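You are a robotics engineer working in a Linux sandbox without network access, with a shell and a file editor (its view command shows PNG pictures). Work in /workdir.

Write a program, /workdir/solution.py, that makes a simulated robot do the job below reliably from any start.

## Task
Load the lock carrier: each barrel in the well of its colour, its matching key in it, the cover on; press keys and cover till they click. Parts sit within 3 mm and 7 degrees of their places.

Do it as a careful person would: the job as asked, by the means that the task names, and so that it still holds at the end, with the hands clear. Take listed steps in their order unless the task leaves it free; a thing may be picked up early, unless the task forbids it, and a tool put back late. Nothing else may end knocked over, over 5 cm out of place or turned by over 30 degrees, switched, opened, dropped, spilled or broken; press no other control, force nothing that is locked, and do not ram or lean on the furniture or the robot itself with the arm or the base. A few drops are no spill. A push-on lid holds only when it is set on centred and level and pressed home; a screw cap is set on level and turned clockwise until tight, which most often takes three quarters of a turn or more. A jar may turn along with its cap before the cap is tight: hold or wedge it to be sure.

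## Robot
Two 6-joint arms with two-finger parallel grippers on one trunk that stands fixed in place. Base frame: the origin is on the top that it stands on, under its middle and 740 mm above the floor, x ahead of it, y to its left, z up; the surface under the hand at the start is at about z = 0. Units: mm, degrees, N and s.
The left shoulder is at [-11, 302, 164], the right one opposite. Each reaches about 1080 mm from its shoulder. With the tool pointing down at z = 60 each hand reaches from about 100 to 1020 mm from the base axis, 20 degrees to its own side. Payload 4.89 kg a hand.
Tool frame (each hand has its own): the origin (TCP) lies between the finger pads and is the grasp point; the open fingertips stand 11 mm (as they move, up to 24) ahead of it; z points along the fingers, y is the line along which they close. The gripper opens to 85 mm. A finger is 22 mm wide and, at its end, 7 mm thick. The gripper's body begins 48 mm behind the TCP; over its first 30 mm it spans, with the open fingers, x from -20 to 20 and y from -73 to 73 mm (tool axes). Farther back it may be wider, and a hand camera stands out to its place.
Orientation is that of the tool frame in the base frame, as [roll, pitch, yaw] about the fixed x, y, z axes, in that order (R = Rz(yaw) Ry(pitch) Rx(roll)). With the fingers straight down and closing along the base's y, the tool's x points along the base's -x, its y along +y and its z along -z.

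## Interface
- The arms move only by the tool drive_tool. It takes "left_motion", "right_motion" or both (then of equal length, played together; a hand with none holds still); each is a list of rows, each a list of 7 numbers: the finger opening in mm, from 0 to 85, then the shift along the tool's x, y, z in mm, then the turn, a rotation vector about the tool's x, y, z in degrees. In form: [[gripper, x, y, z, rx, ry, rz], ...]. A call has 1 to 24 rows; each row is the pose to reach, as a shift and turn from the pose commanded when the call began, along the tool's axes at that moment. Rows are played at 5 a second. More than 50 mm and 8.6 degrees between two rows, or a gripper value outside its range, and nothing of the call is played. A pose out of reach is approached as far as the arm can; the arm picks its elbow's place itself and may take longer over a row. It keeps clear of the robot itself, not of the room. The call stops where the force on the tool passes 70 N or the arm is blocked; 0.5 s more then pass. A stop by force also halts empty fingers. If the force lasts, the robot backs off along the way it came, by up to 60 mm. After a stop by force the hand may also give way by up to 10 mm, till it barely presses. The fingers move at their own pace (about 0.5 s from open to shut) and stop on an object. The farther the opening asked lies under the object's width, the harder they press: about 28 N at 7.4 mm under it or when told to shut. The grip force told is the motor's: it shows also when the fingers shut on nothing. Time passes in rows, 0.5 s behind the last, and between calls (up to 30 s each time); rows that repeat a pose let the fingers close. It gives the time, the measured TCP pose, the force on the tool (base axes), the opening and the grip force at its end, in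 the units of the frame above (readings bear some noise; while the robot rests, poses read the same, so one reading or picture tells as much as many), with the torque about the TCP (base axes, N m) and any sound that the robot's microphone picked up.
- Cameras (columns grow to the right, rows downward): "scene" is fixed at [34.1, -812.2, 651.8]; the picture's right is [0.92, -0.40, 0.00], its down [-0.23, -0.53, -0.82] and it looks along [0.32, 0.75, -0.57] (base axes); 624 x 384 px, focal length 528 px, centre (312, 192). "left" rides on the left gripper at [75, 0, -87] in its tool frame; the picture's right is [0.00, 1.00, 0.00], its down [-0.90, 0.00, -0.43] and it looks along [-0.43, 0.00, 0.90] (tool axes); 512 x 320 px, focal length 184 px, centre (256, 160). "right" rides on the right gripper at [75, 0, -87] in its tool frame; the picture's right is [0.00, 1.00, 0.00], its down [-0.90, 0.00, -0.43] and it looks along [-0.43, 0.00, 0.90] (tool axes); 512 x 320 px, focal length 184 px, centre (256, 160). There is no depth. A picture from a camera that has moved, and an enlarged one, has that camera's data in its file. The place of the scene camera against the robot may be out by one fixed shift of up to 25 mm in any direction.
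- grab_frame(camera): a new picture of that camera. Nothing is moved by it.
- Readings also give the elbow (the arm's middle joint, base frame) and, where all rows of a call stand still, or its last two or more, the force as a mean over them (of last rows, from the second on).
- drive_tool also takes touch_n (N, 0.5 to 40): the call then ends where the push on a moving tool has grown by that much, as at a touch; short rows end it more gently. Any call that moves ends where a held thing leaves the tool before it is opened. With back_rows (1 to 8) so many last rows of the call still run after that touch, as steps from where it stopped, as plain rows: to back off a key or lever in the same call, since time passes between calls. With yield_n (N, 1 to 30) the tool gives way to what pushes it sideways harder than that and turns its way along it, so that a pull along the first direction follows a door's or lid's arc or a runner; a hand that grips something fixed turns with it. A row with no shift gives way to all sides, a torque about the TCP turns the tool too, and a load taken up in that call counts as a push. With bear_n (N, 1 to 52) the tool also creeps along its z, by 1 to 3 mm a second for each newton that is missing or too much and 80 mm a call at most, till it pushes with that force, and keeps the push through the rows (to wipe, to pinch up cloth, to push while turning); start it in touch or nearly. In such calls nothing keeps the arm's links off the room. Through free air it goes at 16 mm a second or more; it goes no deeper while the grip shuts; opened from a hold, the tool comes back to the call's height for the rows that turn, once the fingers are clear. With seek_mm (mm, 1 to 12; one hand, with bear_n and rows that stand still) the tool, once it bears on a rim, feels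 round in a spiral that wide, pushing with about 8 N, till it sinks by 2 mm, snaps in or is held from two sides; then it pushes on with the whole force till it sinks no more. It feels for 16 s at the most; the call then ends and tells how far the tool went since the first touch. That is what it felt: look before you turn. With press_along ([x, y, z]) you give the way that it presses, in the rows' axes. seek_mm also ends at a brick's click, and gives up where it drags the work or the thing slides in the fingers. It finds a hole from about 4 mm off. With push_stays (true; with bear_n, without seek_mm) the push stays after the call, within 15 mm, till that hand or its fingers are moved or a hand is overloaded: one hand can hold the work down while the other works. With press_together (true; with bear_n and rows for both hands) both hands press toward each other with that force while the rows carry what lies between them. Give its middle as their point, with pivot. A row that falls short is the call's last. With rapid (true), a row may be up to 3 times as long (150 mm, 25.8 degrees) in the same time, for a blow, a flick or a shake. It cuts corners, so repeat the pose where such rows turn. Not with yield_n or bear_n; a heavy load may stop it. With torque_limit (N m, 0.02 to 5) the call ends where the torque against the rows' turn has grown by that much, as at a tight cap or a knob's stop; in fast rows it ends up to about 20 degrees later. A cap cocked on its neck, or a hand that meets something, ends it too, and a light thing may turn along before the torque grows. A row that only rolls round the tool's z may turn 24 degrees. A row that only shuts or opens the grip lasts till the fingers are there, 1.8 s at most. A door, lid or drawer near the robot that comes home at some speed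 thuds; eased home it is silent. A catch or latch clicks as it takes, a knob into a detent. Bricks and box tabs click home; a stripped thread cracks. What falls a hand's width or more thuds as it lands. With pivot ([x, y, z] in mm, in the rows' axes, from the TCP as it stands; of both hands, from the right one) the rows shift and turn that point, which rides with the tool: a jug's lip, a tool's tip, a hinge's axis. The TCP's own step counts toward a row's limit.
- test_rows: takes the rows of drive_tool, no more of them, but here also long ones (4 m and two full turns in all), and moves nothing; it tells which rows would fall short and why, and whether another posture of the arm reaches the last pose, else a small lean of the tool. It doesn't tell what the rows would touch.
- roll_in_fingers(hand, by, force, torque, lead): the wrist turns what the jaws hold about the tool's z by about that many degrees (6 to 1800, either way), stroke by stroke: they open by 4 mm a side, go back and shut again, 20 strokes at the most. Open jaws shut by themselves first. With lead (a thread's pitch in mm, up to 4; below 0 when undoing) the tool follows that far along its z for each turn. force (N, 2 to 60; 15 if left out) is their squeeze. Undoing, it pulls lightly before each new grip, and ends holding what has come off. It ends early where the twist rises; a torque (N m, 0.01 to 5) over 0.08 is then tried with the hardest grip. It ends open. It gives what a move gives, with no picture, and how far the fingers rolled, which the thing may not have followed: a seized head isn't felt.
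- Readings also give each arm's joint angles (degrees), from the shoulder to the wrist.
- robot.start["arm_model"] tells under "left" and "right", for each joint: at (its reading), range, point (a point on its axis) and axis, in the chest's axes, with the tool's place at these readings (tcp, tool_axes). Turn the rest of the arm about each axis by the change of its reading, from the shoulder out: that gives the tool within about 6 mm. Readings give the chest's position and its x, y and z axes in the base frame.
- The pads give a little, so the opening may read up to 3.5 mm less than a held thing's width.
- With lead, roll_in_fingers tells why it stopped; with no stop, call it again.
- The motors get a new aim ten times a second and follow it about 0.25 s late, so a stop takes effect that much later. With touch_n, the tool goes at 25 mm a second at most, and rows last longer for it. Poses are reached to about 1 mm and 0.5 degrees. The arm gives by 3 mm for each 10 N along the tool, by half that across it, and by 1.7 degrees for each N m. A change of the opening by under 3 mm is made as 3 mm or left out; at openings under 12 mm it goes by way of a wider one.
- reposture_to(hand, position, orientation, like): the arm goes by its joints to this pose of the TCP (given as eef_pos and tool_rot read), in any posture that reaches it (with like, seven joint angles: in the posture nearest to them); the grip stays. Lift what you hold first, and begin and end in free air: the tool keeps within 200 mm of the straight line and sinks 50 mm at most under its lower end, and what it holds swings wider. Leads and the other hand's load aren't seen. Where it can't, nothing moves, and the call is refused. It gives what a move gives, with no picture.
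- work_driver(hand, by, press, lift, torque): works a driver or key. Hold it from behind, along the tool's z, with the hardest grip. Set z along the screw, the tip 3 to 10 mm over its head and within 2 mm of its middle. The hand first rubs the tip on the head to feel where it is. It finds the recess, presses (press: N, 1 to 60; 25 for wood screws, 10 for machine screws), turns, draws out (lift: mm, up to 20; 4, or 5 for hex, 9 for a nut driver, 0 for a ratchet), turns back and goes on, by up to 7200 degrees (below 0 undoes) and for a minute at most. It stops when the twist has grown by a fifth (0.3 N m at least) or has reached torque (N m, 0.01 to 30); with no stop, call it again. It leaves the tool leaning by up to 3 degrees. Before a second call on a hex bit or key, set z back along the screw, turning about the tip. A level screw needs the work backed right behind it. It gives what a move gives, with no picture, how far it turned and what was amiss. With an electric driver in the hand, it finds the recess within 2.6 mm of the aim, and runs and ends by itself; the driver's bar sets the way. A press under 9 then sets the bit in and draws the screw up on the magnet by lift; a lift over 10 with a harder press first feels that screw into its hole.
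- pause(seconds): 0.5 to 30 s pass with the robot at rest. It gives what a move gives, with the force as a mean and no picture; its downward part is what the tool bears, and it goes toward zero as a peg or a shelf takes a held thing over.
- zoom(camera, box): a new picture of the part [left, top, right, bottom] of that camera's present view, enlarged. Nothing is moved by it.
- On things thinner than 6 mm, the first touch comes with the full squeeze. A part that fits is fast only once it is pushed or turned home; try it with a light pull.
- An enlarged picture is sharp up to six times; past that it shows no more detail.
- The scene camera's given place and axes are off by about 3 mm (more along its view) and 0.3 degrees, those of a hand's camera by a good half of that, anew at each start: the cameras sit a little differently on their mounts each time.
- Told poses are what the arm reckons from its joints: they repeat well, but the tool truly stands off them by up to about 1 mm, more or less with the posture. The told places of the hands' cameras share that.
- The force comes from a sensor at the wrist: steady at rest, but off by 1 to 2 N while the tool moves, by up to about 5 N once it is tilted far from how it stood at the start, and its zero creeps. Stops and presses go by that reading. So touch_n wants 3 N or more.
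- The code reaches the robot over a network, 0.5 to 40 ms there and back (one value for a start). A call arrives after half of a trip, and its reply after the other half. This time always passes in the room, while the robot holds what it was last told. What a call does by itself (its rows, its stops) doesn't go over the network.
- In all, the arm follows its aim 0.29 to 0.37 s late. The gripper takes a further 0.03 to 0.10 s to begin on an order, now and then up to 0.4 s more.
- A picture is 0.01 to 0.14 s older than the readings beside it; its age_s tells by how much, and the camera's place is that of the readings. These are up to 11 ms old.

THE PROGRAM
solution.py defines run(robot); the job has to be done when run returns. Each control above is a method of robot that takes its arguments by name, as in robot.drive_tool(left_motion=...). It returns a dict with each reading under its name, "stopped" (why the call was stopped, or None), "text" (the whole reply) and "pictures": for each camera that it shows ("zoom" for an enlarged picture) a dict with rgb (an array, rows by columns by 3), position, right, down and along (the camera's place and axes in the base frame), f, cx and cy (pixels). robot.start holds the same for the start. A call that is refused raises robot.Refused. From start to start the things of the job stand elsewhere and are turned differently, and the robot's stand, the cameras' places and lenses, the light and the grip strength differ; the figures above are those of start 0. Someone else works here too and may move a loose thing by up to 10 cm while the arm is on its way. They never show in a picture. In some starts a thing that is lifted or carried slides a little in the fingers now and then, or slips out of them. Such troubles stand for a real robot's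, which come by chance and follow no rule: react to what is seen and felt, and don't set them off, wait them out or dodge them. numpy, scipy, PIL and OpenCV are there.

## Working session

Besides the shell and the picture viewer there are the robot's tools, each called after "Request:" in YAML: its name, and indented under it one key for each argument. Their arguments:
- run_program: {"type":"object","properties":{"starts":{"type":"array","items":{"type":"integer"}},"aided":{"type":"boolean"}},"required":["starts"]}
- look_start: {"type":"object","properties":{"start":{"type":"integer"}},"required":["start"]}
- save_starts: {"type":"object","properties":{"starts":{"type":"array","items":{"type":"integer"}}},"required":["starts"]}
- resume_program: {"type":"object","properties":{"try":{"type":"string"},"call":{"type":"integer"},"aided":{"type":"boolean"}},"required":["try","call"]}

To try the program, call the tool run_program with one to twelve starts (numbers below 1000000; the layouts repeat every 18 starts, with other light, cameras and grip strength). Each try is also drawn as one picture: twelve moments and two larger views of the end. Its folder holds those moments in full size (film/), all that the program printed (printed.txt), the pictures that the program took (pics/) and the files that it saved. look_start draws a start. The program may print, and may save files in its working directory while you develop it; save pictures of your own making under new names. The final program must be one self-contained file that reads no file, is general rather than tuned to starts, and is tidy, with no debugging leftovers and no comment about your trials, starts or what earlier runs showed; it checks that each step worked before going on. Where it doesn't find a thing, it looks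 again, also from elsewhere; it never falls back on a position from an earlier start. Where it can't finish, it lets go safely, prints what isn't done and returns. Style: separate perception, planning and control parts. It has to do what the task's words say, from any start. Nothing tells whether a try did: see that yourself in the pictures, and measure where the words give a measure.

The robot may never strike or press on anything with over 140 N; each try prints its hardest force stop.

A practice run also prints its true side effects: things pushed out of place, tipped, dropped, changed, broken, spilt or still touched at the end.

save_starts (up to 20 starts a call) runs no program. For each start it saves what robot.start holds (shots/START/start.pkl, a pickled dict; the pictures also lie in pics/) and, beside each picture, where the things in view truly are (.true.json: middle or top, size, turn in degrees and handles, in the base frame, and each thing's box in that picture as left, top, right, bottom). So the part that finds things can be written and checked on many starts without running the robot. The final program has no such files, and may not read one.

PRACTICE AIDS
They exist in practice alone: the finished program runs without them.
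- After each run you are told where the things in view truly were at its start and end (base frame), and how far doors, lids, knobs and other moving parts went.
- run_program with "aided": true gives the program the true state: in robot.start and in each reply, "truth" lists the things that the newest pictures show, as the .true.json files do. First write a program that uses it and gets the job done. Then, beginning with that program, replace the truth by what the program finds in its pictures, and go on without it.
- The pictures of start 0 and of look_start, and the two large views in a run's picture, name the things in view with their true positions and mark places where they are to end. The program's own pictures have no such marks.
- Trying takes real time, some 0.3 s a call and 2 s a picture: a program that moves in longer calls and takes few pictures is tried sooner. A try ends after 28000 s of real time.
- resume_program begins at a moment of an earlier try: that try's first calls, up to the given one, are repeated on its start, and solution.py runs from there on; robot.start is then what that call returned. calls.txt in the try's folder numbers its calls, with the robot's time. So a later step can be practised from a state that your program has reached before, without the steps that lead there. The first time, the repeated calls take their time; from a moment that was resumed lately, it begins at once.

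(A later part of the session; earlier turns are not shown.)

```bash
cd /workdir; ls; wc -l src/*.py solution.py; ls runs | tail -20
```

```text
dev
pics
runs
shots
solution.py
src
start0
survey.py
survey.txt
   117 src/a_geometry.py
   245 src/b_shapes.py
   360 src/c_vision.py
   334 src/d_things.py
   168 src/e_arm.py
   265 src/f_plan.py
   175 src/g_hand.py
   198 src/h_lookout.py
   300 src/i_job.py
  2272 solution.py
  4434 total
017_start11
017_start4
017_start5
018_start0
019_start101
019_start102
019_start103
019_start104
019_start105
019_start109
019_start110
019_start111
019_start114
019_start115
019_start116
019_start117
020_start111
021_start111
022_start111
023_start111
```

```bash
cd /workdir; cat src/i_job.py
```

```text
# ======================================================================================
# Control: taking, placing and pressing
# ======================================================================================

LOW_HOVER = 27.0
SEEK_WIDTHS = (3, 4, 5)
# The forces that are tried in turn till a thing clicks: while it is held, and with the fingertips.
HELD_PRESSES = {"barrel": (), "key": (14, 24, 34), "cover": (14, 24, 34, 48)}
FINGER_PRESSES = {"barrel": (15,), "key": (15, 30, 42, 52), "cover": (15, 30, 42, 52)}
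EASED_PRESS = 2


class Worker:
    """The skills of the job."""

    def __init__(self, scene, crew, lookout):
        self.scene, self.crew, self.lookout, self.planner = scene, crew, lookout, crew.planner

    def approach(self, thing, plan):
        """Bring a hand just above a thing, measured from there. Gives the move that the plan then has for it."""
        hand = None
        for _ in range(6):
            move = plan(thing)
            if move is None:
                raise HemmedIn("no hand can take it where it is")
            above = backed(thing.pose @ move.grasp, LOOK_BACK)
            if move.hand is hand and is_near(hand.tool, above, 25, 16):
                return move
            hand = move.hand
            self.lookout.calibrate(hand)
            with blamed_on(hand, backed(above, -LOOK_BACK)):
                self.crew.travel(hand, above, move.opening)
            self.lookout.inspect(hand, thing)
        raise Trouble("it does not keep still")

    def rehearse(self, thing, move):
        """Ask the robot, before the thing is touched, whether the whole move is within reach."""
        hand, tool = move.hand, thing.pose @ move.grasp
        with blamed_on(hand, tool):
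            hand.choose([[backed(tool, LOOK_BACK), tool, raised(tool, 30), raised(tool, 70)]])
        with blamed_on(hand, move.goal @ move.grasp):
            hand.choose(self.planner.carrying(thing, thing.pose, move), [tool])

    def take(self, thing, move):
        """Grip a thing and lift it clear."""
        hand, pose, tool = move.hand, thing.pose, thing.pose @ move.grasp
        hand.opening = move.opening
        thing.forget()
        with blamed_on(hand, tool):
            hand.follow([backed(tool, LOOK_BACK), backed(tool, 32)], pace=0.6)
            blocked = hand.feel(tool) and not is_near(hand.tool, tool, 3, 3)
            if not blocked:
                hand.grip(0)
            if blocked or abs(hand.width - move.width + 1) > 3:
                hand.grip(move.opening)
                hand.follow([backed(tool, LOOK_BACK)], pace=0.5)
                raise Trouble("the fingers did not get hold of it")
        hand.load = thing
        hand.gripped = hand.held = inverse(hand.tool) @ pose
        hand.follow([raised(hand.aim, 30)], pace=0.25)
        hand.follow([hoisted(hand.aim, swept(thing.shape, hand.held), CRUISING_HEIGHTS[0])], pace=0.6)
        self.check_grip(hand, move)

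    @staticmethod
    def has_hold(hand, move):
        return hand.width > move.width - 4

    def check_grip(self, hand, move):
        if not self.has_hold(hand, move):
            raise Trouble("it slipped out of the fingers")

    def hover(self, hand, move):
        """Bring the load over its goal: high up if it comes from afar, else just over it. Gives whether it is low."""
        tool = move.goal @ inverse(hand.held)
        over = raised(tool, hand.tool[2, 3] - tool[2, 3])
        low = is_near(hand.tool, over, 14, 16)
        with blamed_on(hand, tool):
            if low:
                hand.follow([over], pace=0.5)
                if hand.feel(raised(tool, LOW_HOVER)):
                    hand.follow([raised(hand.aim, 30)], pace=0.5)
                    self.check_grip(hand, move)
                    raise Trouble("it met something on the way down")
            else:
                self.carry_over(hand, move)
        self.check_grip(hand, move)
        return low

    def carry_over(self, hand, move):
        """Bring the load to high over its goal."""
        points = np.r_[hand_skin(round(move.width)), swept(hand.load.shape, hand.held)]
        self.crew.travel(hand, hoisted(move.goal @ inverse(hand.held), points, CRUISING_HEIGHTS[0]), 0)

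    def line_up(self, hand, move):
        """Carry the load till it hangs just over its goal, both measured there. Gives the move as it then stands."""
        for count in range(8):
            low, before = self.hover(hand, move), move.goal @ inverse(hand.held)
            if count < 5:
                self.lookout.in_hand(hand)
            if move.home:
                self.lookout.follow_carrier(hand, move.goal[:3, 3])
            move = self.planner.onward(hand, move)
            if move is None:
                raise Trouble("it cannot be set down as it lies in the fingers")
            tool = move.goal @ inverse(hand.held)
            if low and is_near(before, tool, 2.5, 3) and is_near(hand.tool, raised(tool, LOW_HOVER), 5, 4):
                hand.follow([raised(tool, LOW_HOVER)], pace=0.3)
                return move
        raise Trouble("it does not keep still")

    def deliver(self, hand, move):
        """Lower the load onto its spot or into its seat. Gives the move as it then stands."""
        for width in SEEK_WIDTHS:
            move = self.line_up(hand, move)
            tool = move.goal @ inverse(hand.held)
            hand.feel(raised(tool, -6))
            self.check_grip(hand, move)
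            if move.home and (hand.tool - tool)[2, 3] > ENTERED:
                hand.press(8, seek_mm=width)
            if not move.home or (hand.tool - tool)[2, 3] <= ENTERED:
                return move
            hand.follow([raised(hand.aim, LOW_HOVER + 4 - (hand.tool - tool)[2, 3])], pace=0.3)
        hand.failures.append(tool)
        raise Trouble("it does not go in")

    @staticmethod
    def press_home(hand, thing, forces, clicks):
        """Press harder and harder till more than so many clicks have been heard."""
        for force in forces:
            if hand.clicks == clicks:
                hand.press(force)
        if forces:
            hand.press(EASED_PRESS)
        thing.clicked = hand.clicks > clicks

    @staticmethod
    def let_go(hand, move):
        """Open the fingers and draw them back. What was to go home has yet to be seen there."""
        thing, hand.load = hand.load, None
        thing.pose = None if move.home else hand.tool @ hand.held
        hand.grip(opening_for(move.width, LEAVING_PLAY))
        hand.follow([backed(hand.aim, 25)], pace=0.25)
        hand.follow([backed(hand.aim, LOOK_BACK - 25)], pace=0.6)

    def put_down(self, hand, move):
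        """Be rid of the load gently: on an open spot if that can be, else on whatever is under it."""
        with contextlib.suppress(Trouble):
            aside = self.planner.aside(hand, move) if self.has_hold(hand, move) else None
            if aside is not None:
                self.carry_over(hand, aside)
                move = aside
        if self.has_hold(hand, move):
            hand.feel(raised(hand.tool, -hand.tool[2, 3]))
        if self.has_hold(hand, move):
            self.let_go(hand, move)
        hand.load = None

    def transfer(self, thing, plan):
        """Make one move with a thing. If that fails with the thing in the fingers, it is put down."""
        move = self.approach(thing, plan)
        self.rehearse(thing, move)
        hand, clicks = move.hand, move.hand.clicks
        try:
            self.take(thing, move)
            move = self.deliver(hand, move)
            self.press_home(hand, thing, HELD_PRESSES[thing.kind.name] if move.home else (), clicks)
            self.check_grip(hand, move)
            self.let_go(hand, move)
        finally:
            if hand.load:
                self.put_down(hand, move)
        if move.home and not self.lookout.in_seat(hand, thing):
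            raise Trouble("it is not seen in its place")

    def make_room(self, thing):
        """Move the nearest loose neighbour of a thing out of the way."""
        point = carry(thing.pose, thing.shape.middle)
        loose = [other for other in self.scene.things if other is not thing and other.pose is not None and not other.seated]
        for other in sorted(loose, key=lambda other: other.distance(point, other.pose)):
            if other.distance(point, other.pose) < NEIGHBOURHOOD:
                with contextlib.suppress(HemmedIn):
                    self.transfer(other, lambda neighbour: self.planner.clearing(neighbour, point))
                    return

    def push(self, thing):
        """Press a thing that sits in its seat home with the shut fingers."""
        top = carry(thing.pose, (0, 0, thing.shape.corners[:, 2].max()))
        tools = np.array([frame(top) @ spin(Z, heading(thing.pose[:3, 0]) + yaw) @ DOWN @ spin(Y, tilt) @ shift(0, 0, -fingertip(0))
                          for yaw, tilt in grid(range(0, 360, 90), (0, -15, 15))])
        for hand in self.crew.by_readiness():
            costs = stance_costs(self.planner.room(hand, thing), tools, 0, 0, 1.0) + sight_costs(hand, tools)
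            if np.isfinite(costs).any():
                break
        else:
            raise Trouble("no hand can press it")
        tool, clicks = tools[costs.argmin()], hand.clicks
        self.crew.travel(hand, raised(tool, 25), 0)
        hand.feel(raised(tool, -6))
        self.press_home(hand, thing, FINGER_PRESSES[thing.kind.name], clicks)
        thing.pushes += 1
        hand.follow([raised(hand.aim, 25), backed(tool, LOOK_BACK)], pace=0.5)
        hand.grip(40)
        if not self.lookout.in_seat(hand, thing):
            raise Trouble("it is not seen in its place")


# ======================================================================================
# The job
# ======================================================================================

ROUNDS, ATTEMPTS = 4, 12
MISHAPS = (Trouble, ArithmeticError, LookupError, TypeError, ValueError, cv2.error)


class Job:
    """Barrels, keys and cover, each in its turn and checked before the next."""

    def __init__(self, robot):
        self.scene = Scene()
        self.crew = Crew(robot, self.scene)
        self.lookout = Lookout(self.scene, self.crew)
        self.worker = Worker(self.scene, self.crew, self.lookout)

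    def is_home(self, thing):
        """Whether a thing is seen in its seat and has clicked, or is seen all the way down and needs no more pressing."""
        if thing.pose is None:
            return False
        return self.scene.sits(thing, ENTERED) if thing.clicked else (
            self.scene.sits(thing, 3.0) and (thing.kind is BARRELS or thing.pushes >= 2))

    def advance(self, thing):
        """Find a thing, move it or press it, whichever is due."""
        if thing.pose is None:
            self.lookout.find(thing, self.crew.by_readiness()[0].tool[:3, 3])
        elif self.scene.sits(thing, ENTERED) and thing.pushes < 3:
            self.worker.push(thing)
        else:
            thing.clicked, thing.pushes = False, 0
            self.worker.transfer(thing, self.crew.planner.plan)

    def free(self, thing):
        """Start afresh with a thing that had to wait: look at it anew, and make room round it if need be."""
        for hand in self.crew.hands:
            hand.failures.clear()
        if thing.pose is not None:
            place = thing.pose[:3, 3]
            thing.forget()
            self.lookout.find(thing, place)
            if not self.scene.sits(thing, ENTERED) and self.crew.planner.plan(thing) is None:
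                self.worker.make_room(thing)

    def load(self, thing, again):
        """Try to get a thing home. One that is hemmed in waits till the others of its kind have been taken."""
        for attempt in range(ATTEMPTS):
            try:
                (self.free if again and attempt == 0 else self.advance)(thing)
            except MISHAPS as mishap:
                print(f"{thing.name}: {mishap}")
                if isinstance(mishap, HemmedIn):
                    return
            if self.is_home(thing):
                thing.seated = True
                return

    def do(self):
        self.crew.rise()
        self.lookout.survey()
        for kind in (BARRELS, KEYS, COVERS):
            things = [thing for thing in self.scene.things if thing.kind is kind]
            for turn, thing in itertools.product(range(ROUNDS), things):
                if not thing.seated:
                    self.load(thing, again=turn > 0)
            if not all(thing.seated for thing in things):
                raise Trouble(f"a {kind.name} could not be put in its place")

    def finish(self):
        """Take the hands away and tell what is not done."""
        for hand in self.crew.hands:
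            with contextlib.suppress(Trouble):
                self.crew.park(hand)
        left = [thing.name for thing in self.scene.things if not thing.seated]
        silent = [thing.name for thing in self.scene.things if thing.seated and thing.kind is not BARRELS and not thing.clicked]
        if left:
            print("Not done:", ", ".join(left))
        if silent:
            print("Pressed home, but no click was heard:", ", ".join(silent))
        if not left and not silent:
            print("The carrier is loaded.")


def run(robot):
    job = Job(robot)
    try:
        job.do()
    except MISHAPS as mishap:
        print(f"Giving up: {mishap}")
    finally:
        job.finish()
```

```bash
cd /workdir; cat src/f_plan.py
```

```text
# ======================================================================================
# Planning: grasps
# ======================================================================================

# A way to hold a thing, in its own frame: the line along which the fingers close, a line across that, the middle
# between the pads, the width, points of the two faces, the lowest z for the fingertips, and a cost.
Pinch = namedtuple("Pinch", "axis across middle width faces lowest cost")
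# Tool poses in the frame of a thing that hold it by one pinch, the opening to come with, and their costs.
Grasps = namedtuple("Grasps", "width opening tools costs")
# How much wider than the thing the fingers open, how far the hand keeps from others, and how it may dodge them.
Care = namedtuple("Care", "play margin dodges")

ROOMY = Care(14.0, 3.0, [(0, 0, 0)])
CRAMPED = Care(6.0, 0.7, grid((0, -7, 7), [0], (0, -4)))
NEIGHBOURHOOD = 110.0
REACH_PAST, FLOOR_GAP, LEAVING_PLAY, LOOK_BACK = 7.0, 1.2, 7.0, 75.0


def barrel_pinch(angle, height, lowest, cost):
    axis = carry(spin(Z, angle), X)
    ends = [max(KEYWAY_Y * Y + 8.5 * outward, -11.5 * Y + 5 * outward, key=outward.dot) for outward in (axis, -axis)]
    faces = [end + np.outer(np.arange(BARREL_HEIGHT), Z) for end in ends]
    return Pinch(axis, Z, np.mean(ends, axis=0) + height * Z, axis @ (ends[0] - ends[1]), faces, lowest, cost)


def flat_pinch(axis, across, middle, size, lowest, cost):
    """The size is that between the faces, then that of a face at right angles to and along the line across."""
    width, breadth, height = size
    face = grid(np.linspace(-breadth, breadth, 9) / 2, np.linspace(-height, height, 13) / 2) @ (np.cross(across, axis), across)
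    return Pinch(axis, across, np.array(middle, float), width, [middle + face + side * axis * width / 2 for side in (1, -1)],
                 lowest, cost)


def wall_pinch(x, side):
    """Across a long wall of the cover, from its rim to its top."""
    faces = [grid(x + np.arange(-12, 13, 3), [27.5 * side], [z]) for z in (0, COVER_TOP)]
    return Pinch(Z, Y, np.array([x, 19 * side, COVER_TOP / 2]), COVER_TOP, faces, -np.inf, 12 + abs(x) / 5)


PINCHES = {
    "barrel": [barrel_pinch(0, 32, 24.5, 0), barrel_pinch(90, 32, 24.5, 3), barrel_pinch(0, 24, 6, 2),
               barrel_pinch(BARREL_ROLL, 24, 6, 3), barrel_pinch(-BARREL_ROLL, 24, 6, 3),
               flat_pinch(Z, Y, (0, 3, BARREL_HEIGHT / 2), (BARREL_HEIGHT, 10, 26), -np.inf, 6)],
    "key": [flat_pinch(Y, Z, (0, 0, 13), (22, 3, 18), 4, 0), flat_pinch(X, Z, (0, 0, 13), (7, 18, 18), 5, 6)],
    "cover": [flat_pinch(Y, Z, (0, 0, 84), (14, 20, 12), COVER_TOP + 1.5, 0),
              flat_pinch(X, Z, (0, 0, 84), (70, 8, 12), COVER_TOP + 1.5, 3),
              *(wall_pinch(x, side) for x, side in grid((0, -40, 40, -80, 80), (-1, 1)))]}
# How far the tool may lean against a thing's own axis to put it home.
HOMING_LEAN = {"barrel": 37, "key": 67, "cover": 20}


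def opening_for(width, play):
    return min(85, round(width + play))


def backed(tools, distance):
    return tools @ shift(0, 0, -distance)


def hold(tool, pinch):
    """The length (mm) over which the pads touch, on the side where it is shorter."""
    lengths = []
    for face in pinch.faces:
        across, _, along = carry(inverse(tool), face).T
        touched = (np.abs(across) < 10.5) & (np.abs(along - fingertip(pinch.width) + 19) < 18.5)
        lengths.append(np.hypot(np.ptp(across[touched]), np.ptp(along[touched])) if touched.any() else 0.0)
    return min(lengths)


def grasps_of(thing, pose, pinch, care):
    """The grasps from above that a pinch gives on a thing at a pose."""
    tip, foot = fingertip(pinch.width), carry(pose, thing.shape.corners)[:, 2].min()
    tips = grid((-11, 11), (-pinch.width / 2 - 7.5, pinch.width / 2 + 7.5), [tip])
    opening, tools, costs = opening_for(pinch.width, care.play), [], []
    for axis, tilt, dodge in itertools.product((pinch.axis, -pinch.axis), range(-180, 180, 15), care.dodges):
        tool = frame(pinch.middle, np.c_[np.cross(pinch.across, axis), axis, -pinch.across]) @ spin(Y, tilt)
        if lean(pose @ tool) < 100:
            continue
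        tool = hoisted(tool @ frame(dodge) @ shift(0, 0, REACH_PAST - tip), tips, pinch.lowest)
        tool = inverse(pose) @ hoisted(pose @ tool, tips, foot + FLOOR_GAP)
        length = hold(tool, pinch)
        if length > 2.5 and min(solid.distance(carry(tool, hand_skin(opening))).min() for solid in thing.shape.blocks) > 0.5:
            tools.append(tool)
            costs.append(pinch.cost + 20 / length + np.linalg.norm(dodge) / 5)
    return Grasps(pinch.width, opening, np.reshape(tools, (-1, 4, 4)), np.array(costs))


def sight_costs(hand, tools):
    """What it costs that the camera looks at the TCP from a low angle."""
    upward = unit(tools[:, :3, :3] @ hand.eye.mount[:3, 3])[:, 2]
    return np.maximum(np.degrees(np.arccos(upward)) - 55, 0) / 6


def stance_costs(room, tools, width, opening, margin):
    """What it costs to take or leave a thing at tool poses; infinite where the arm can't."""
    costs = ((180 - lean(tools)) / 30) ** 2
    for poses in (tools, backed(tools, LOOK_BACK), raised(tools, 90)):
        live = np.flatnonzero(np.isfinite(costs))
        leeway = room.leeway(poses[live])
        costs[live] += np.where(leeway > LEAST_LEEWAY, np.maximum(AMPLE_LEEWAY - leeway, 0) / 12, np.inf)
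    stances = [(backed(tools, back), opening) for back in (0, 15, 40, LOOK_BACK)]
    for poses, gap in stances + [(raised(tools, up), round(width)) for up in (0, 20, 50)]:
        live = np.flatnonzero(np.isfinite(costs))
        gaps = room.gaps(raised(poses[live], margin), hand_skin(gap))
        free = (gaps.min(1) > margin) & (carry(poses[live], hand_skin(gap))[..., 2].min(1) > 0)
        costs[live] += np.where(free, (np.maximum(12 - gaps, 0) ** 2).sum(1) / 90, np.inf)
    return costs


# ======================================================================================
# Planning: moves
# ======================================================================================

# A hand comes with an opening, takes a thing of some width by a grasp (the tool in the thing's frame)
# and brings it to a goal: home, or a spot on the table.
Move = namedtuple("Move", "cost hand width opening grasp goal home")


def travel_costs(linkage, first, second):
    return 0.4 * np.abs(linkage.angles(first)[0] - linkage.angles(second)[0]).max(1)


def alike(tools, tool):
    """Which tool poses are much the same as one."""
    gaps = np.abs(tools - tool)
    return (gaps[:, :3, :3].max((1, 2)) < 0.16) & (gaps.max((1, 2)) < 15)


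def failure_costs(hand, tools):
    """A pose is shunned after one failure and ruled out after two."""
    count = sum(alike(tools, failed) for failed in hand.failures)
    return np.where(count > 1, np.inf, 6.0 * count)


class Planner:
    """Chooses the hand, the grasp and the goal for the next move of a thing."""

    def __init__(self, scene, hands):
        self.scene, self.hands = scene, hands

    def room(self, hand, thing=None, as_it_is=False):
        """The space of a hand, without the thing that it handles. The other hand is at rest, or where it is."""
        other, = (other for other in self.hands if other is not hand)
        angles = other.linkage.angles((other.tool if as_it_is else other.rest)[None])[0]
        return Room(hand.linkage, self.scene.solids(thing), other.linkage.rods(angles))

    def viewpoints(self, hand, point, distance, slant, facing):
        """Tool poses whose camera sees a point from a distance, those nearest to a heading first.

        The slant is the angle between the line of sight and the tool's z axis.
        """
        room, camera = self.room(hand), hand.eye.mount[:3, 3] + distance * carry(spin(Y, -slant), Z)
        turns = sorted(itertools.product(range(-60, 61, 15), (10, 25, -5)), key=lambda turn: abs(turn[0]) + 2 * abs(turn[1] - 11))
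        tools = np.array([frame(point) @ spin(Z, facing + yaw) @ DOWN @ spin(Y, pitch) @ frame(-camera) for yaw, pitch in turns])
        tools = tools[room.leeway(tools) > AMPLE_LEEWAY]
        return tools[room.passes(tools, hand_skin(85), 18.0)]

    def picks(self, thing, pose, care):
        """For each hand and pinch: the grasps that the hand can take on a thing at a pose."""
        options = [grasps_of(thing, pose, pinch, care) for pinch in PINCHES[thing.kind.name]]
        picks = []
        for hand in self.hands:
            room = self.room(hand, thing)
            for width, opening, grasps, costs in options:
                tools = pose @ grasps
                costs = costs + stance_costs(room, tools, width, opening, care.margin) + sight_costs(hand, tools)
                costs += travel_costs(hand.linkage, tools, hand.tool[None]) + failure_costs(hand, tools)
                costs += 2.0 * (not hand.working) - 1.5 * alike(backed(tools, LOOK_BACK), hand.tool)
                picks.append((hand, room, Grasps(width, opening, grasps[np.isfinite(costs)], costs[np.isfinite(costs)])))
        return picks

    def moves(self, thing, pose, picks, goals, home, margin):
        """The moves of a thing from a pose to any of the goals, by the best few grasps of each pick; the cheapest first."""
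        moves = []
        for hand, room, (width, opening, grasps, costs) in picks:
            useful = 0
            for cost, grasp in sorted(zip(costs, grasps), key=lambda pair: pair[0]):
                if useful == 5 or (home and lean(grasp) < 180 - HOMING_LEAN[thing.kind.name]):
                    continue
                tools = goals @ grasp
                totals = cost + stance_costs(room, tools, width, opening_for(width, LEAVING_PLAY), margin)
                totals += travel_costs(hand.linkage, tools, (pose @ grasp)[None]) + failure_costs(hand, tools)
                totals += sight_costs(hand, tools) if home else np.linalg.norm(goals[:, :2, 3] - pose[:2, 3], axis=1) / 150
                moves += [Move(total, hand, width, opening, grasp, goal, home) for total, goal in zip(totals, goals) if total < np.inf]
                useful += np.isfinite(totals).any()
        return sorted(moves, key=lambda move: move.cost)

    def spots(self, thing, rest, count=90):
        """Poses of a thing on open, level ground, spread over the middle of the table."""
        shape, scene = thing.shape, self.scene
        poses = spread_out(grid(np.arange(210, 451, 30), np.arange(-390, 391, 30), [0]), range(0, 360, 30)) @ rest
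        points = carry(poses, shape.skin[::5])
        heights = scene.ground(points, 12).max(1)
        core = 0.7 * points + 0.3 * points.mean(1, keepdims=True)
        poses[:, 2, 3] += heights
        poses = poses[(heights <= BOARD_TOP) & (scene.ground(core, -8).min(1) == heights)]
        tall = Room(None, [solid for solid in scene.solids(thing) if solid.high[2] > BOARD_TOP + 2], [])
        poses = poses[tall.gaps(poses, shape.skin[::5], 40.0).min(1) > 30]
        order = np.linalg.norm(poses[:, :2, 3] - (320, 0), axis=1) + np.random.default_rng(2).uniform(0, 400, len(poses))
        return poses[np.argsort(order)[:count]]

    def set_downs(self, thing, pose, picks):
        """For each way to set a thing down (upright, as it is, on its side): the best move to each open spot."""
        for rest in [thing.kind.rests[0], thing.shape.resting(frame(rotation=pose[:3, :3])), *thing.kind.rests[1:2]]:
            best = {}
            for move in self.moves(thing, pose, picks, self.spots(thing, rest), False, 4.0):
                best.setdefault(move.goal.tobytes(), move)
            yield list(best.values())

    def carrying(self, thing, pose, move):
        """The routes by which a move can take a thing from a pose to its goal."""
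        load = swept(thing.shape, inverse(move.grasp))
        return self.room(move.hand, thing).routes(pose @ move.grasp, move.goal @ move.grasp, move.width, load)

    def homing(self, thing, pose, picks):
        """The best move that takes a thing from a pose straight home, or None."""
        moves = self.moves(thing, pose, picks, self.scene.seats(thing), True, 1.0)
        return next((move for move in moves[:12] if any(self.carrying(thing, pose, move))), None)

    def goes_home(self, thing, pose, with_stop):
        """Whether a thing can be brought home from a pose, straight or by way of being stood upright."""
        picks = self.picks(thing, pose, ROOMY)
        return self.homing(thing, pose, picks) is not None or with_stop and any(
            self.goes_home(thing, move.goal, False) for move in next(self.set_downs(thing, pose, picks))[:3])

    def search(self, thing, care):
        """The first move on the way home that has the fewest stops on the table, two at the most; or None."""
        picks = self.picks(thing, thing.pose, care)
        move = self.homing(thing, thing.pose, picks)
        if move is not None:
            return move
        for with_stop, options in zip((False, True), itertools.tee(self.set_downs(thing, thing.pose, picks))):
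            for move in (move for moves in options for move in moves[:3] + moves[3::6]):
                if self.goes_home(thing, move.goal, with_stop) and any(self.carrying(thing, thing.pose, move)):
                    return move
        return None

    def plan(self, thing):
        """The next move of a thing: home if that can be, else to a spot where it can be taken anew; or None."""
        return self.search(thing, ROOMY) or self.search(thing, CRAMPED)

    def clearing(self, thing, point):
        """A move that sets a thing down well away from a point, or None."""
        for care in (ROOMY, CRAMPED):
            for move in itertools.chain.from_iterable(self.set_downs(thing, thing.pose, self.picks(thing, thing.pose, care))):
                if thing.distance(point, move.goal) > NEIGHBOURHOOD and any(self.carrying(thing, thing.pose, move)):
                    return move
        return None

    def _holding(self, hand, move):
        """The load of a hand, its pose, and the one grasp that the hand has on it."""
        grasps = Grasps(move.width, move.opening, inverse(hand.held)[None], [0.0])
        return hand.load, hand.tool @ hand.held, [(hand, self.room(hand, hand.load), grasps)]

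    def aside(self, hand, move):
        """A move that sets the load of a hand down on an open spot, or None."""
        return next((moves[0] for moves in self.set_downs(*self._holding(hand, move)) if moves), None)

    def onward(self, hand, move):
        """A move kept up for the load as it lies in the fingers now, else one that sets it aside; or None."""
        goals = self.scene.seats(hand.load) if move.home else move.goal[None]
        moves = self.moves(*self._holding(hand, move), goals, move.home, 0.0)
        return moves[0] if moves else self.aside(hand, move)
```

```bash
cd /workdir; cat src/e_arm.py src/g_hand.py
```

```text
# ======================================================================================
# Planning: the arms
# ======================================================================================

UPPER_ARM, FOREARM, WRIST_LINK, WRIST_OFFSET, TOOL_LENGTH = 425.0, 392.2, 100.0, 134.0, 242.0
HAND_RODS = [((0, 0, -200), (0, 0, -110), 40), ((0, -40, -60), (0, 40, -60), 35),
             ((0, -25, 5), (0, 25, 5), 22), ((50, 0, -115), (81, 0, -99), 20)]
TRUNK = [(np.array([0, 0, 0.0]), np.array([0, 0, 110.0]), 34), (np.array([-15, 0, 120.0]), np.array([-190, 0, 760.0]), 14)]
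BENCH = box((690, 1500), (-1500, 1500), (0, 600))
# How far an arm keeps from the rest of the robot: by choice, and at the least.
AMPLE_LEEWAY, LEAST_LEEWAY = 32.0, 15.0
CRUISING_HEIGHTS = (92, 125, 170, 230, 290)
OUTWARD = np.array([0, 0.6, -1.0, -0.4, 0, 0])
DOWN = spin(Y, 180)


class Linkage:
    """The kinematics of an arm with its elbow up. All methods take and give stacks.

    The six angles (radians) are the heading of the arm, the shoulder, the elbow, the wrist's bend
    in the arm's plane, its bend out of that plane and its roll.
    """

    def __init__(self, model, chest):
        self.base = np.add(model["point"][0], chest)
        self.inward = -np.sign(self.base[1])
        heading_range, shoulder, _, elbow, bend, _, roll = model["range"]
        limits = np.array([heading_range, shoulder, elbow, bend, (-72, 72), roll]) + (3, -3)
        self.low, self.high = np.radians(limits).T

    @staticmethod
    def _plane(angle):
        ahead = np.stack([np.cos(angle), np.sin(angle), np.zeros_like(angle)], -1)
        return ahead, np.cross(Z, ahead)

    def angles(self, tools):
        """The angles that reach tool poses, and whether they are within the joints' ranges."""
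        forward = tools[:, :3, 2]
        wrist = tools[:, :3, 3] - TOOL_LENGTH * forward - self.base
        aside = self.inward * WRIST_OFFSET / np.maximum(np.hypot(wrist[:, 0], wrist[:, 1]), WRIST_OFFSET)
        turn = np.arctan2(wrist[:, 1], wrist[:, 0]) - np.arcsin(aside)
        ahead, across = self._plane(turn)
        link = unit(np.cross(forward, across))
        out, up = dot(wrist - WRIST_LINK * link, ahead), (wrist - WRIST_LINK * link)[:, 2]
        cosine = (out ** 2 + up ** 2 - UPPER_ARM ** 2 - FOREARM ** 2) / (2 * UPPER_ARM * FOREARM)
        elbow = np.arccos(np.clip(cosine, -1, 1))
        shoulder = np.arctan2(out, up) - np.arctan2(FOREARM * np.sin(elbow), UPPER_ARM + FOREARM * np.cos(elbow))
        bend = shoulder + elbow + np.arctan2(link[:, 2], dot(link, ahead))
        roll = np.arctan2(dot(np.cross(-link, tools[:, :3, 0]), forward), dot(-link, tools[:, :3, 0]))
        angles = np.stack([turn, shoulder, elbow, bend, np.arcsin(np.clip(dot(forward, across), -1, 1)), roll], -1)
        within = ((angles > self.low) & (angles < self.high)).all(-1)
        return angles, within & (cosine < 0.96) & (np.abs(aside) < 0.9)

    def _chain(self, angles):
        turn, shoulder, elbow, bend, swing, roll = angles.T[..., None]
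        ahead, across = self._plane(turn[:, 0])
        at_elbow = self.base + UPPER_ARM * (np.sin(shoulder) * ahead + np.cos(shoulder) * Z)
        at_wrist = at_elbow + FOREARM * (np.sin(shoulder + elbow) * ahead + np.cos(shoulder + elbow) * Z)
        link = np.cos(bend - shoulder - elbow) * ahead + np.sin(bend - shoulder - elbow) * Z
        forward = np.cos(swing) * np.cross(across, link) + np.sin(swing) * across
        sideways = -np.cos(roll) * link - np.sin(roll) * np.cross(forward, link)
        return at_elbow, at_wrist, self.inward * WRIST_OFFSET * across, link, forward, sideways

    def tools(self, angles):
        _, at_wrist, aside, link, forward, sideways = self._chain(angles)
        tools = np.tile(np.eye(4), (len(angles), 1, 1))
        tools[:, :3, 0], tools[:, :3, 1], tools[:, :3, 2] = sideways, np.cross(forward, sideways), forward
        tools[:, :3, 3] = at_wrist + aside + WRIST_LINK * link + TOOL_LENGTH * forward
        return tools

    def resting(self):
        """The tool pose, high up, at which the arm is least in the way of the other."""
        return self.tools(np.radians([[35 * self.inward, -12, 40, 58, 0, 0]]))[0]

    def rods(self, angles):
        """Rods (from, to, radius) for the foot, the shoulder, the upper arm, the forearm, the wrist and the hand."""
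        at_elbow, at_wrist, aside, link, forward, _ = self._chain(angles)
        base, centre = np.broadcast_to(self.base, aside.shape), at_wrist + aside + WRIST_LINK * link
        tools = self.tools(angles)
        return [(base * (1, 1, 0), base, 70), (base, base + 1.1 * aside, 66), (base + aside, at_elbow + aside, 54),
                (at_elbow, at_wrist, 44), (at_wrist, at_wrist + aside, 46), (at_wrist + aside - 25 * link, centre, 44),
                (centre - 25 * forward, centre + 60 * forward, 44),
                *[(*carry(tools, ends).transpose(1, 0, 2), radius) for *ends, radius in HAND_RODS]]


def rod_gap(points, rod):
    """The least distance from each stack of points to a rod."""
    start, end, radius = rod
    along, relative = (end - start)[..., None, :], points - start[..., None, :]
    share = np.clip(dot(relative, along) / dot(along, along), 0, 1)
    return np.linalg.norm(relative - share[..., None] * along, axis=-1).min(-1) - radius


@functools.lru_cache(None)
def hand_skin(opening):
    fingers = finger_solids(opening)
    return np.r_[skin(fingers[:4], 5.0), skin(fingers[4:] + HAND_BODY, 13.0)]


class Room:
    """The space that an arm has: between the things, the trunk and the other arm."""

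    def __init__(self, linkage, solids, other_arm):
        self.linkage, self.solids, self.rods = linkage, solids + [BENCH], TRUNK + other_arm

    def _gaps(self, points, solids, far):
        low, high = points.min(1), points.max(1)
        gaps = np.full((len(points), len(solids)), far)
        for k, solid in enumerate(solids):
            near = ((low < solid.high + far) & (high > solid.low - far)).all(1)
            if near.any():
                gaps[near, k] = np.minimum(solid.distance(points[near]).min(1), far)
        return gaps

    def gaps(self, poses, points, far=20.0):
        """For each pose: how near the points that ride on it come to each solid, up to so far."""
        return self._gaps(carry(poses, points), self.solids, far)

    def leeway(self, tools, load=None):
        """How far the arm, and the load's points, stay from the robot at tool poses; -inf where the arm can't be."""
        angles, within = self.linkage.angles(tools)
        rods, gaps = self.linkage.rods(angles[within]), []
        for k, (start, end, radius) in enumerate(rods[2:], 2):
            points = start[:, None] + np.linspace(0, 1, 12 if k < 4 else 4)[:, None] * (end - start)[:, None]
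            gaps += [rod_gap(points, rod) - radius for rod in self.rods + (rods[:3] if k > 3 else [])]
            if 2 < k < 7:
                nearest = np.minimum(self._gaps(points, self.solids, radius + 21.0).min(1), points[..., 2].min(1))
                gaps.append(np.where(nearest > radius + 20, np.inf, -np.inf))
        if load is not None:
            gaps += [rod_gap(carry(tools[within], load[::6]), rod) for rod in self.rods + rods[:4]]
        leeway = np.full(len(tools), -np.inf)
        leeway[within] = np.min(gaps, axis=0)
        return leeway

    def passes(self, tools, points, margin):
        """Which tool poses keep the points off the solids and the table."""
        return (self.gaps(tools, points).min(1) > margin) & (carry(tools, points)[..., 2].min(1) > margin)

    def routes(self, start, goal, opening, load=None):
        """Lists of tool poses that lead up from start, across and down to goal; the roomy and low ones first."""
        points = hand_skin(round(opening)) if load is None else np.r_[hand_skin(round(opening)), load]
        tight = []
        for height in CRUISING_HEIGHTS:
            hoists = np.array([hoisted(pose, points, height) for pose in (start, goal)])
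            ends, reached = self.linkage.angles(hoists)
            lowest, leeway_at_start = self.gaps(hoists, points).min(), self.leeway(hoists, load)[0]
            for bulge in (0.0, 0.3, 0.6) if reached[1] and lowest > 1.5 else ():
                share = np.linspace(0, 1, int(np.abs(ends[1] - ends[0]).max() / 0.04) + 3)[1:, None]
                across = self.linkage.tools(ends[0] + share * (ends[1] - ends[0]) + bulge * np.sin(np.pi * share) * OUTWARD)
                leeway = self.leeway(across[1:], load).min()
                if leeway > min(LEAST_LEEWAY, leeway_at_start - 2) and self.passes(across, points, min(15.0, lowest - 1)).all():
                    if leeway > AMPLE_LEEWAY:
                        yield [hoists[0], *across, goal]
                    else:
                        tight.append([hoists[0], *across, goal])
        yield from tight


def hoisted(tool, points, height):
    """The tool raised, if need be, till none of its points is below a height."""
    return raised(tool, max(0.0, height - carry(tool, points)[:, 2].min()))


def swept(shape, held):
    """Points, in the tool frame, of the space that a held thing takes even if it swings between the pads."""
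    return np.concatenate([carry(spin(Y, angle) @ held, shape.skin[::3]) for angle in (-45, 0, 45)])


# ======================================================================================
# Control: the hands
# ======================================================================================

class Trouble(Exception):
    """A step did not work out."""


class OutOfReach(Trouble):
    """An arm cannot get to where it should."""


class HemmedIn(Trouble):
    """No hand can take a thing where it is."""


@contextlib.contextmanager
def blamed_on(hand, tool):
    """If what follows does not work out, the planner is to shun this pose of the hand."""
    try:
        yield
    except Trouble as trouble:
        hand.failures += [tool] * (2 if isinstance(trouble, OutOfReach) else 1)
        raise


class Hand:
    """An arm with its gripper and its camera.

    While it has a load, gripped is that thing's pose in the tool frame as it was taken, and held as it was last seen.
    """

    def __init__(self, robot, side):
        self.robot, self.side = robot, side
        self.linkage = Linkage(robot.start["arm_model"][side], robot.start["chest position"])
        self.clicks, self.working, self.failures = 0, True, []
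        self.load = self.gripped = self.held = None
        self._read(robot.start)
        self.aim, self.opening = self.tool, 85.0
        self.eye = Eye(robot.start["pictures"][side], self.tool)
        self.rest = self.linkage.resting()

    def _read(self, reply):
        turn = Rotation.from_euler("xyz", reply[f"{self.side}_tool_rot"], degrees=True)
        self.tool = frame(reply[f"{self.side}_eef_pos"], turn.as_matrix())
        self.width = reply[f"{self.side}_gripper_width"]
        self.clicks += any(word in str(reply.get("heard")) for word in ("snap", "click"))

    def _rows(self, poses):
        """Poses as rows, their rotation vectors running on without a jump."""
        rows, turn = [], np.zeros(3)
        for pose in poses:
            step = offset(self.aim, pose)
            turn = min(step[3:], step[3:] - 360 * unit(step[3:]), key=lambda option: np.linalg.norm(option - turn))
            rows.append([float(self.opening), *step[:3].tolist(), *turn.tolist()])
        return {f"{self.side}_motion": rows}

    def _drive(self, poses, **options):
        """One call. Gives why it was stopped, or None."""
        try:
            reply = self.robot.drive_tool(**self._rows(poses), **options)
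        except self.robot.Refused as refusal:
            raise Trouble(f"the {self.side} arm refused a move: {refusal}") from refusal
        self._read(reply)
        lag = offset(poses[-1], self.tool)
        followed = not reply["stopped"] and np.abs(lag).max() < 1.5
        self.aim = poses[-1] @ nudge(0.4 * lag) if followed else self.tool
        return reply["stopped"]

    def can_follow(self, poses, lead_in=()):
        """Whether the robot itself finds a way within reach, with a few poses that come before it."""
        picked = np.unique(np.linspace(0, len(poses) - 1, 24 - len(lead_in)).round().astype(int))
        try:
            return "fall short" not in self.robot.test_rows(**self._rows([*lead_in, *(poses[k] for k in picked)]))["text"]
        except self.robot.Refused:
            return True

    def choose(self, routes, lead_in=()):
        """The first of some routes that is within reach."""
        for route in itertools.islice(routes, 8):
            if self.can_follow(route, lead_in):
                return route
        raise OutOfReach(f"the {self.side} arm finds no way")

    def follow(self, waypoints, pace=1.0):
        """Move through free air."""
        fine = [self.aim]
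        for waypoint in waypoints:
            fine += between(fine[-1], waypoint, 8 * pace, 1.3 * pace)
        poses = [self.aim]
        for pose, following in zip(fine[1:], fine[2:]):
            if not is_near(poses[-1], following, 44 * pace, 7 * pace):
                poses.append(pose)
        poses = poses[1:] + [fine[-1]] * 3
        while poses:
            count = next((k for k, pose in enumerate(poses[:24]) if apart(self.aim, pose)[1] > 105), min(len(poses), 24))
            stopped = self._drive(poses[:count])
            if stopped:
                raise Trouble(f"the {self.side} arm {stopped}")
            if not is_near(self.tool, poses[count - 1], 12, 5):
                raise Trouble(f"the {self.side} arm fell short")
            poses = poses[count:]

    def feel(self, goal):
        """Move straight and slowly. Gives whether something was touched on the way."""
        poses = between(self.aim, goal, 4.0, 2.0)
        return any(self._drive(poses[first:first + 24], touch_n=4.0) for first in range(0, len(poses), 24))

    def press(self, force, **options):
        """Push straight down with a force."""
        downward = self.aim[:3, :3].T @ -Z
        self._drive([self.aim] * 6, bear_n=force, press_along=downward.tolist(), **options)

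    def grip(self, opening):
        self.opening = opening
        self._drive([self.aim] * 3)

    def _see(self, picture):
        view = View(self.eye, picture, self.width)
        self.tool = view.tool
        return view

    def overview(self, balance=False):
        """The camera's whole picture."""
        picture = self.robot.grab_frame(camera=self.side)["pictures"][self.side]
        if balance:
            self.eye.balance(picture)
        return self._see(picture)

    def view(self, point, span):
        """A picture enlarged about a point, so that its height covers about so many mm there."""
        local = carry(inverse(self.tool @ self.eye.mount), point)
        local[2] = max(local[2], 30.0)
        size = np.clip(round(span * self.eye.focal / local[2] / 5), 11, 64) * np.array([8, 5])
        corner = np.clip(np.round((PICTURE_SIZE - size) / 2 + self.eye.focal * local[:2] / local[2]), 0, PICTURE_SIZE - size)
        reply = self.robot.zoom(camera=self.side, box=[int(edge) for edge in (*corner, *(corner + size))])
        return self._see(reply["pictures"]["zoom"])


class Crew:
    """Both hands. One works while the other rests."""

    def __init__(self, robot, scene):
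        self.hands = [Hand(robot, side) for side in ("left", "right")]
        self.planner = Planner(scene, self.hands)

    def rise(self):
        """Lift the hands above everything on the table, before any of it is known."""
        for hand in self.hands:
            hand.follow([hoisted(hand.tool, hand_skin(85), LEAFLET_TOP + 50)])

    def by_readiness(self):
        return sorted(self.hands, key=lambda hand: not hand.working)

    def park(self, hand):
        if hand.working:
            self._go(hand, hand.rest, hand.opening)
            hand.working = False

    def travel(self, hand, goal, opening):
        """Bring a hand over the things to a pose."""
        for other in self.hands:
            if other is not hand:
                self.park(other)
        hand.working = True
        self._go(hand, goal, opening)

    def _go(self, hand, goal, opening):
        load = None if hand.load is None else swept(hand.load.shape, hand.held)
        room = self.planner.room(hand, hand.load, as_it_is=True)
        way = hand.choose(room.routes(hand.tool, goal, max(hand.width, opening), load))
        hand.opening = opening
        hand.follow(way)
```

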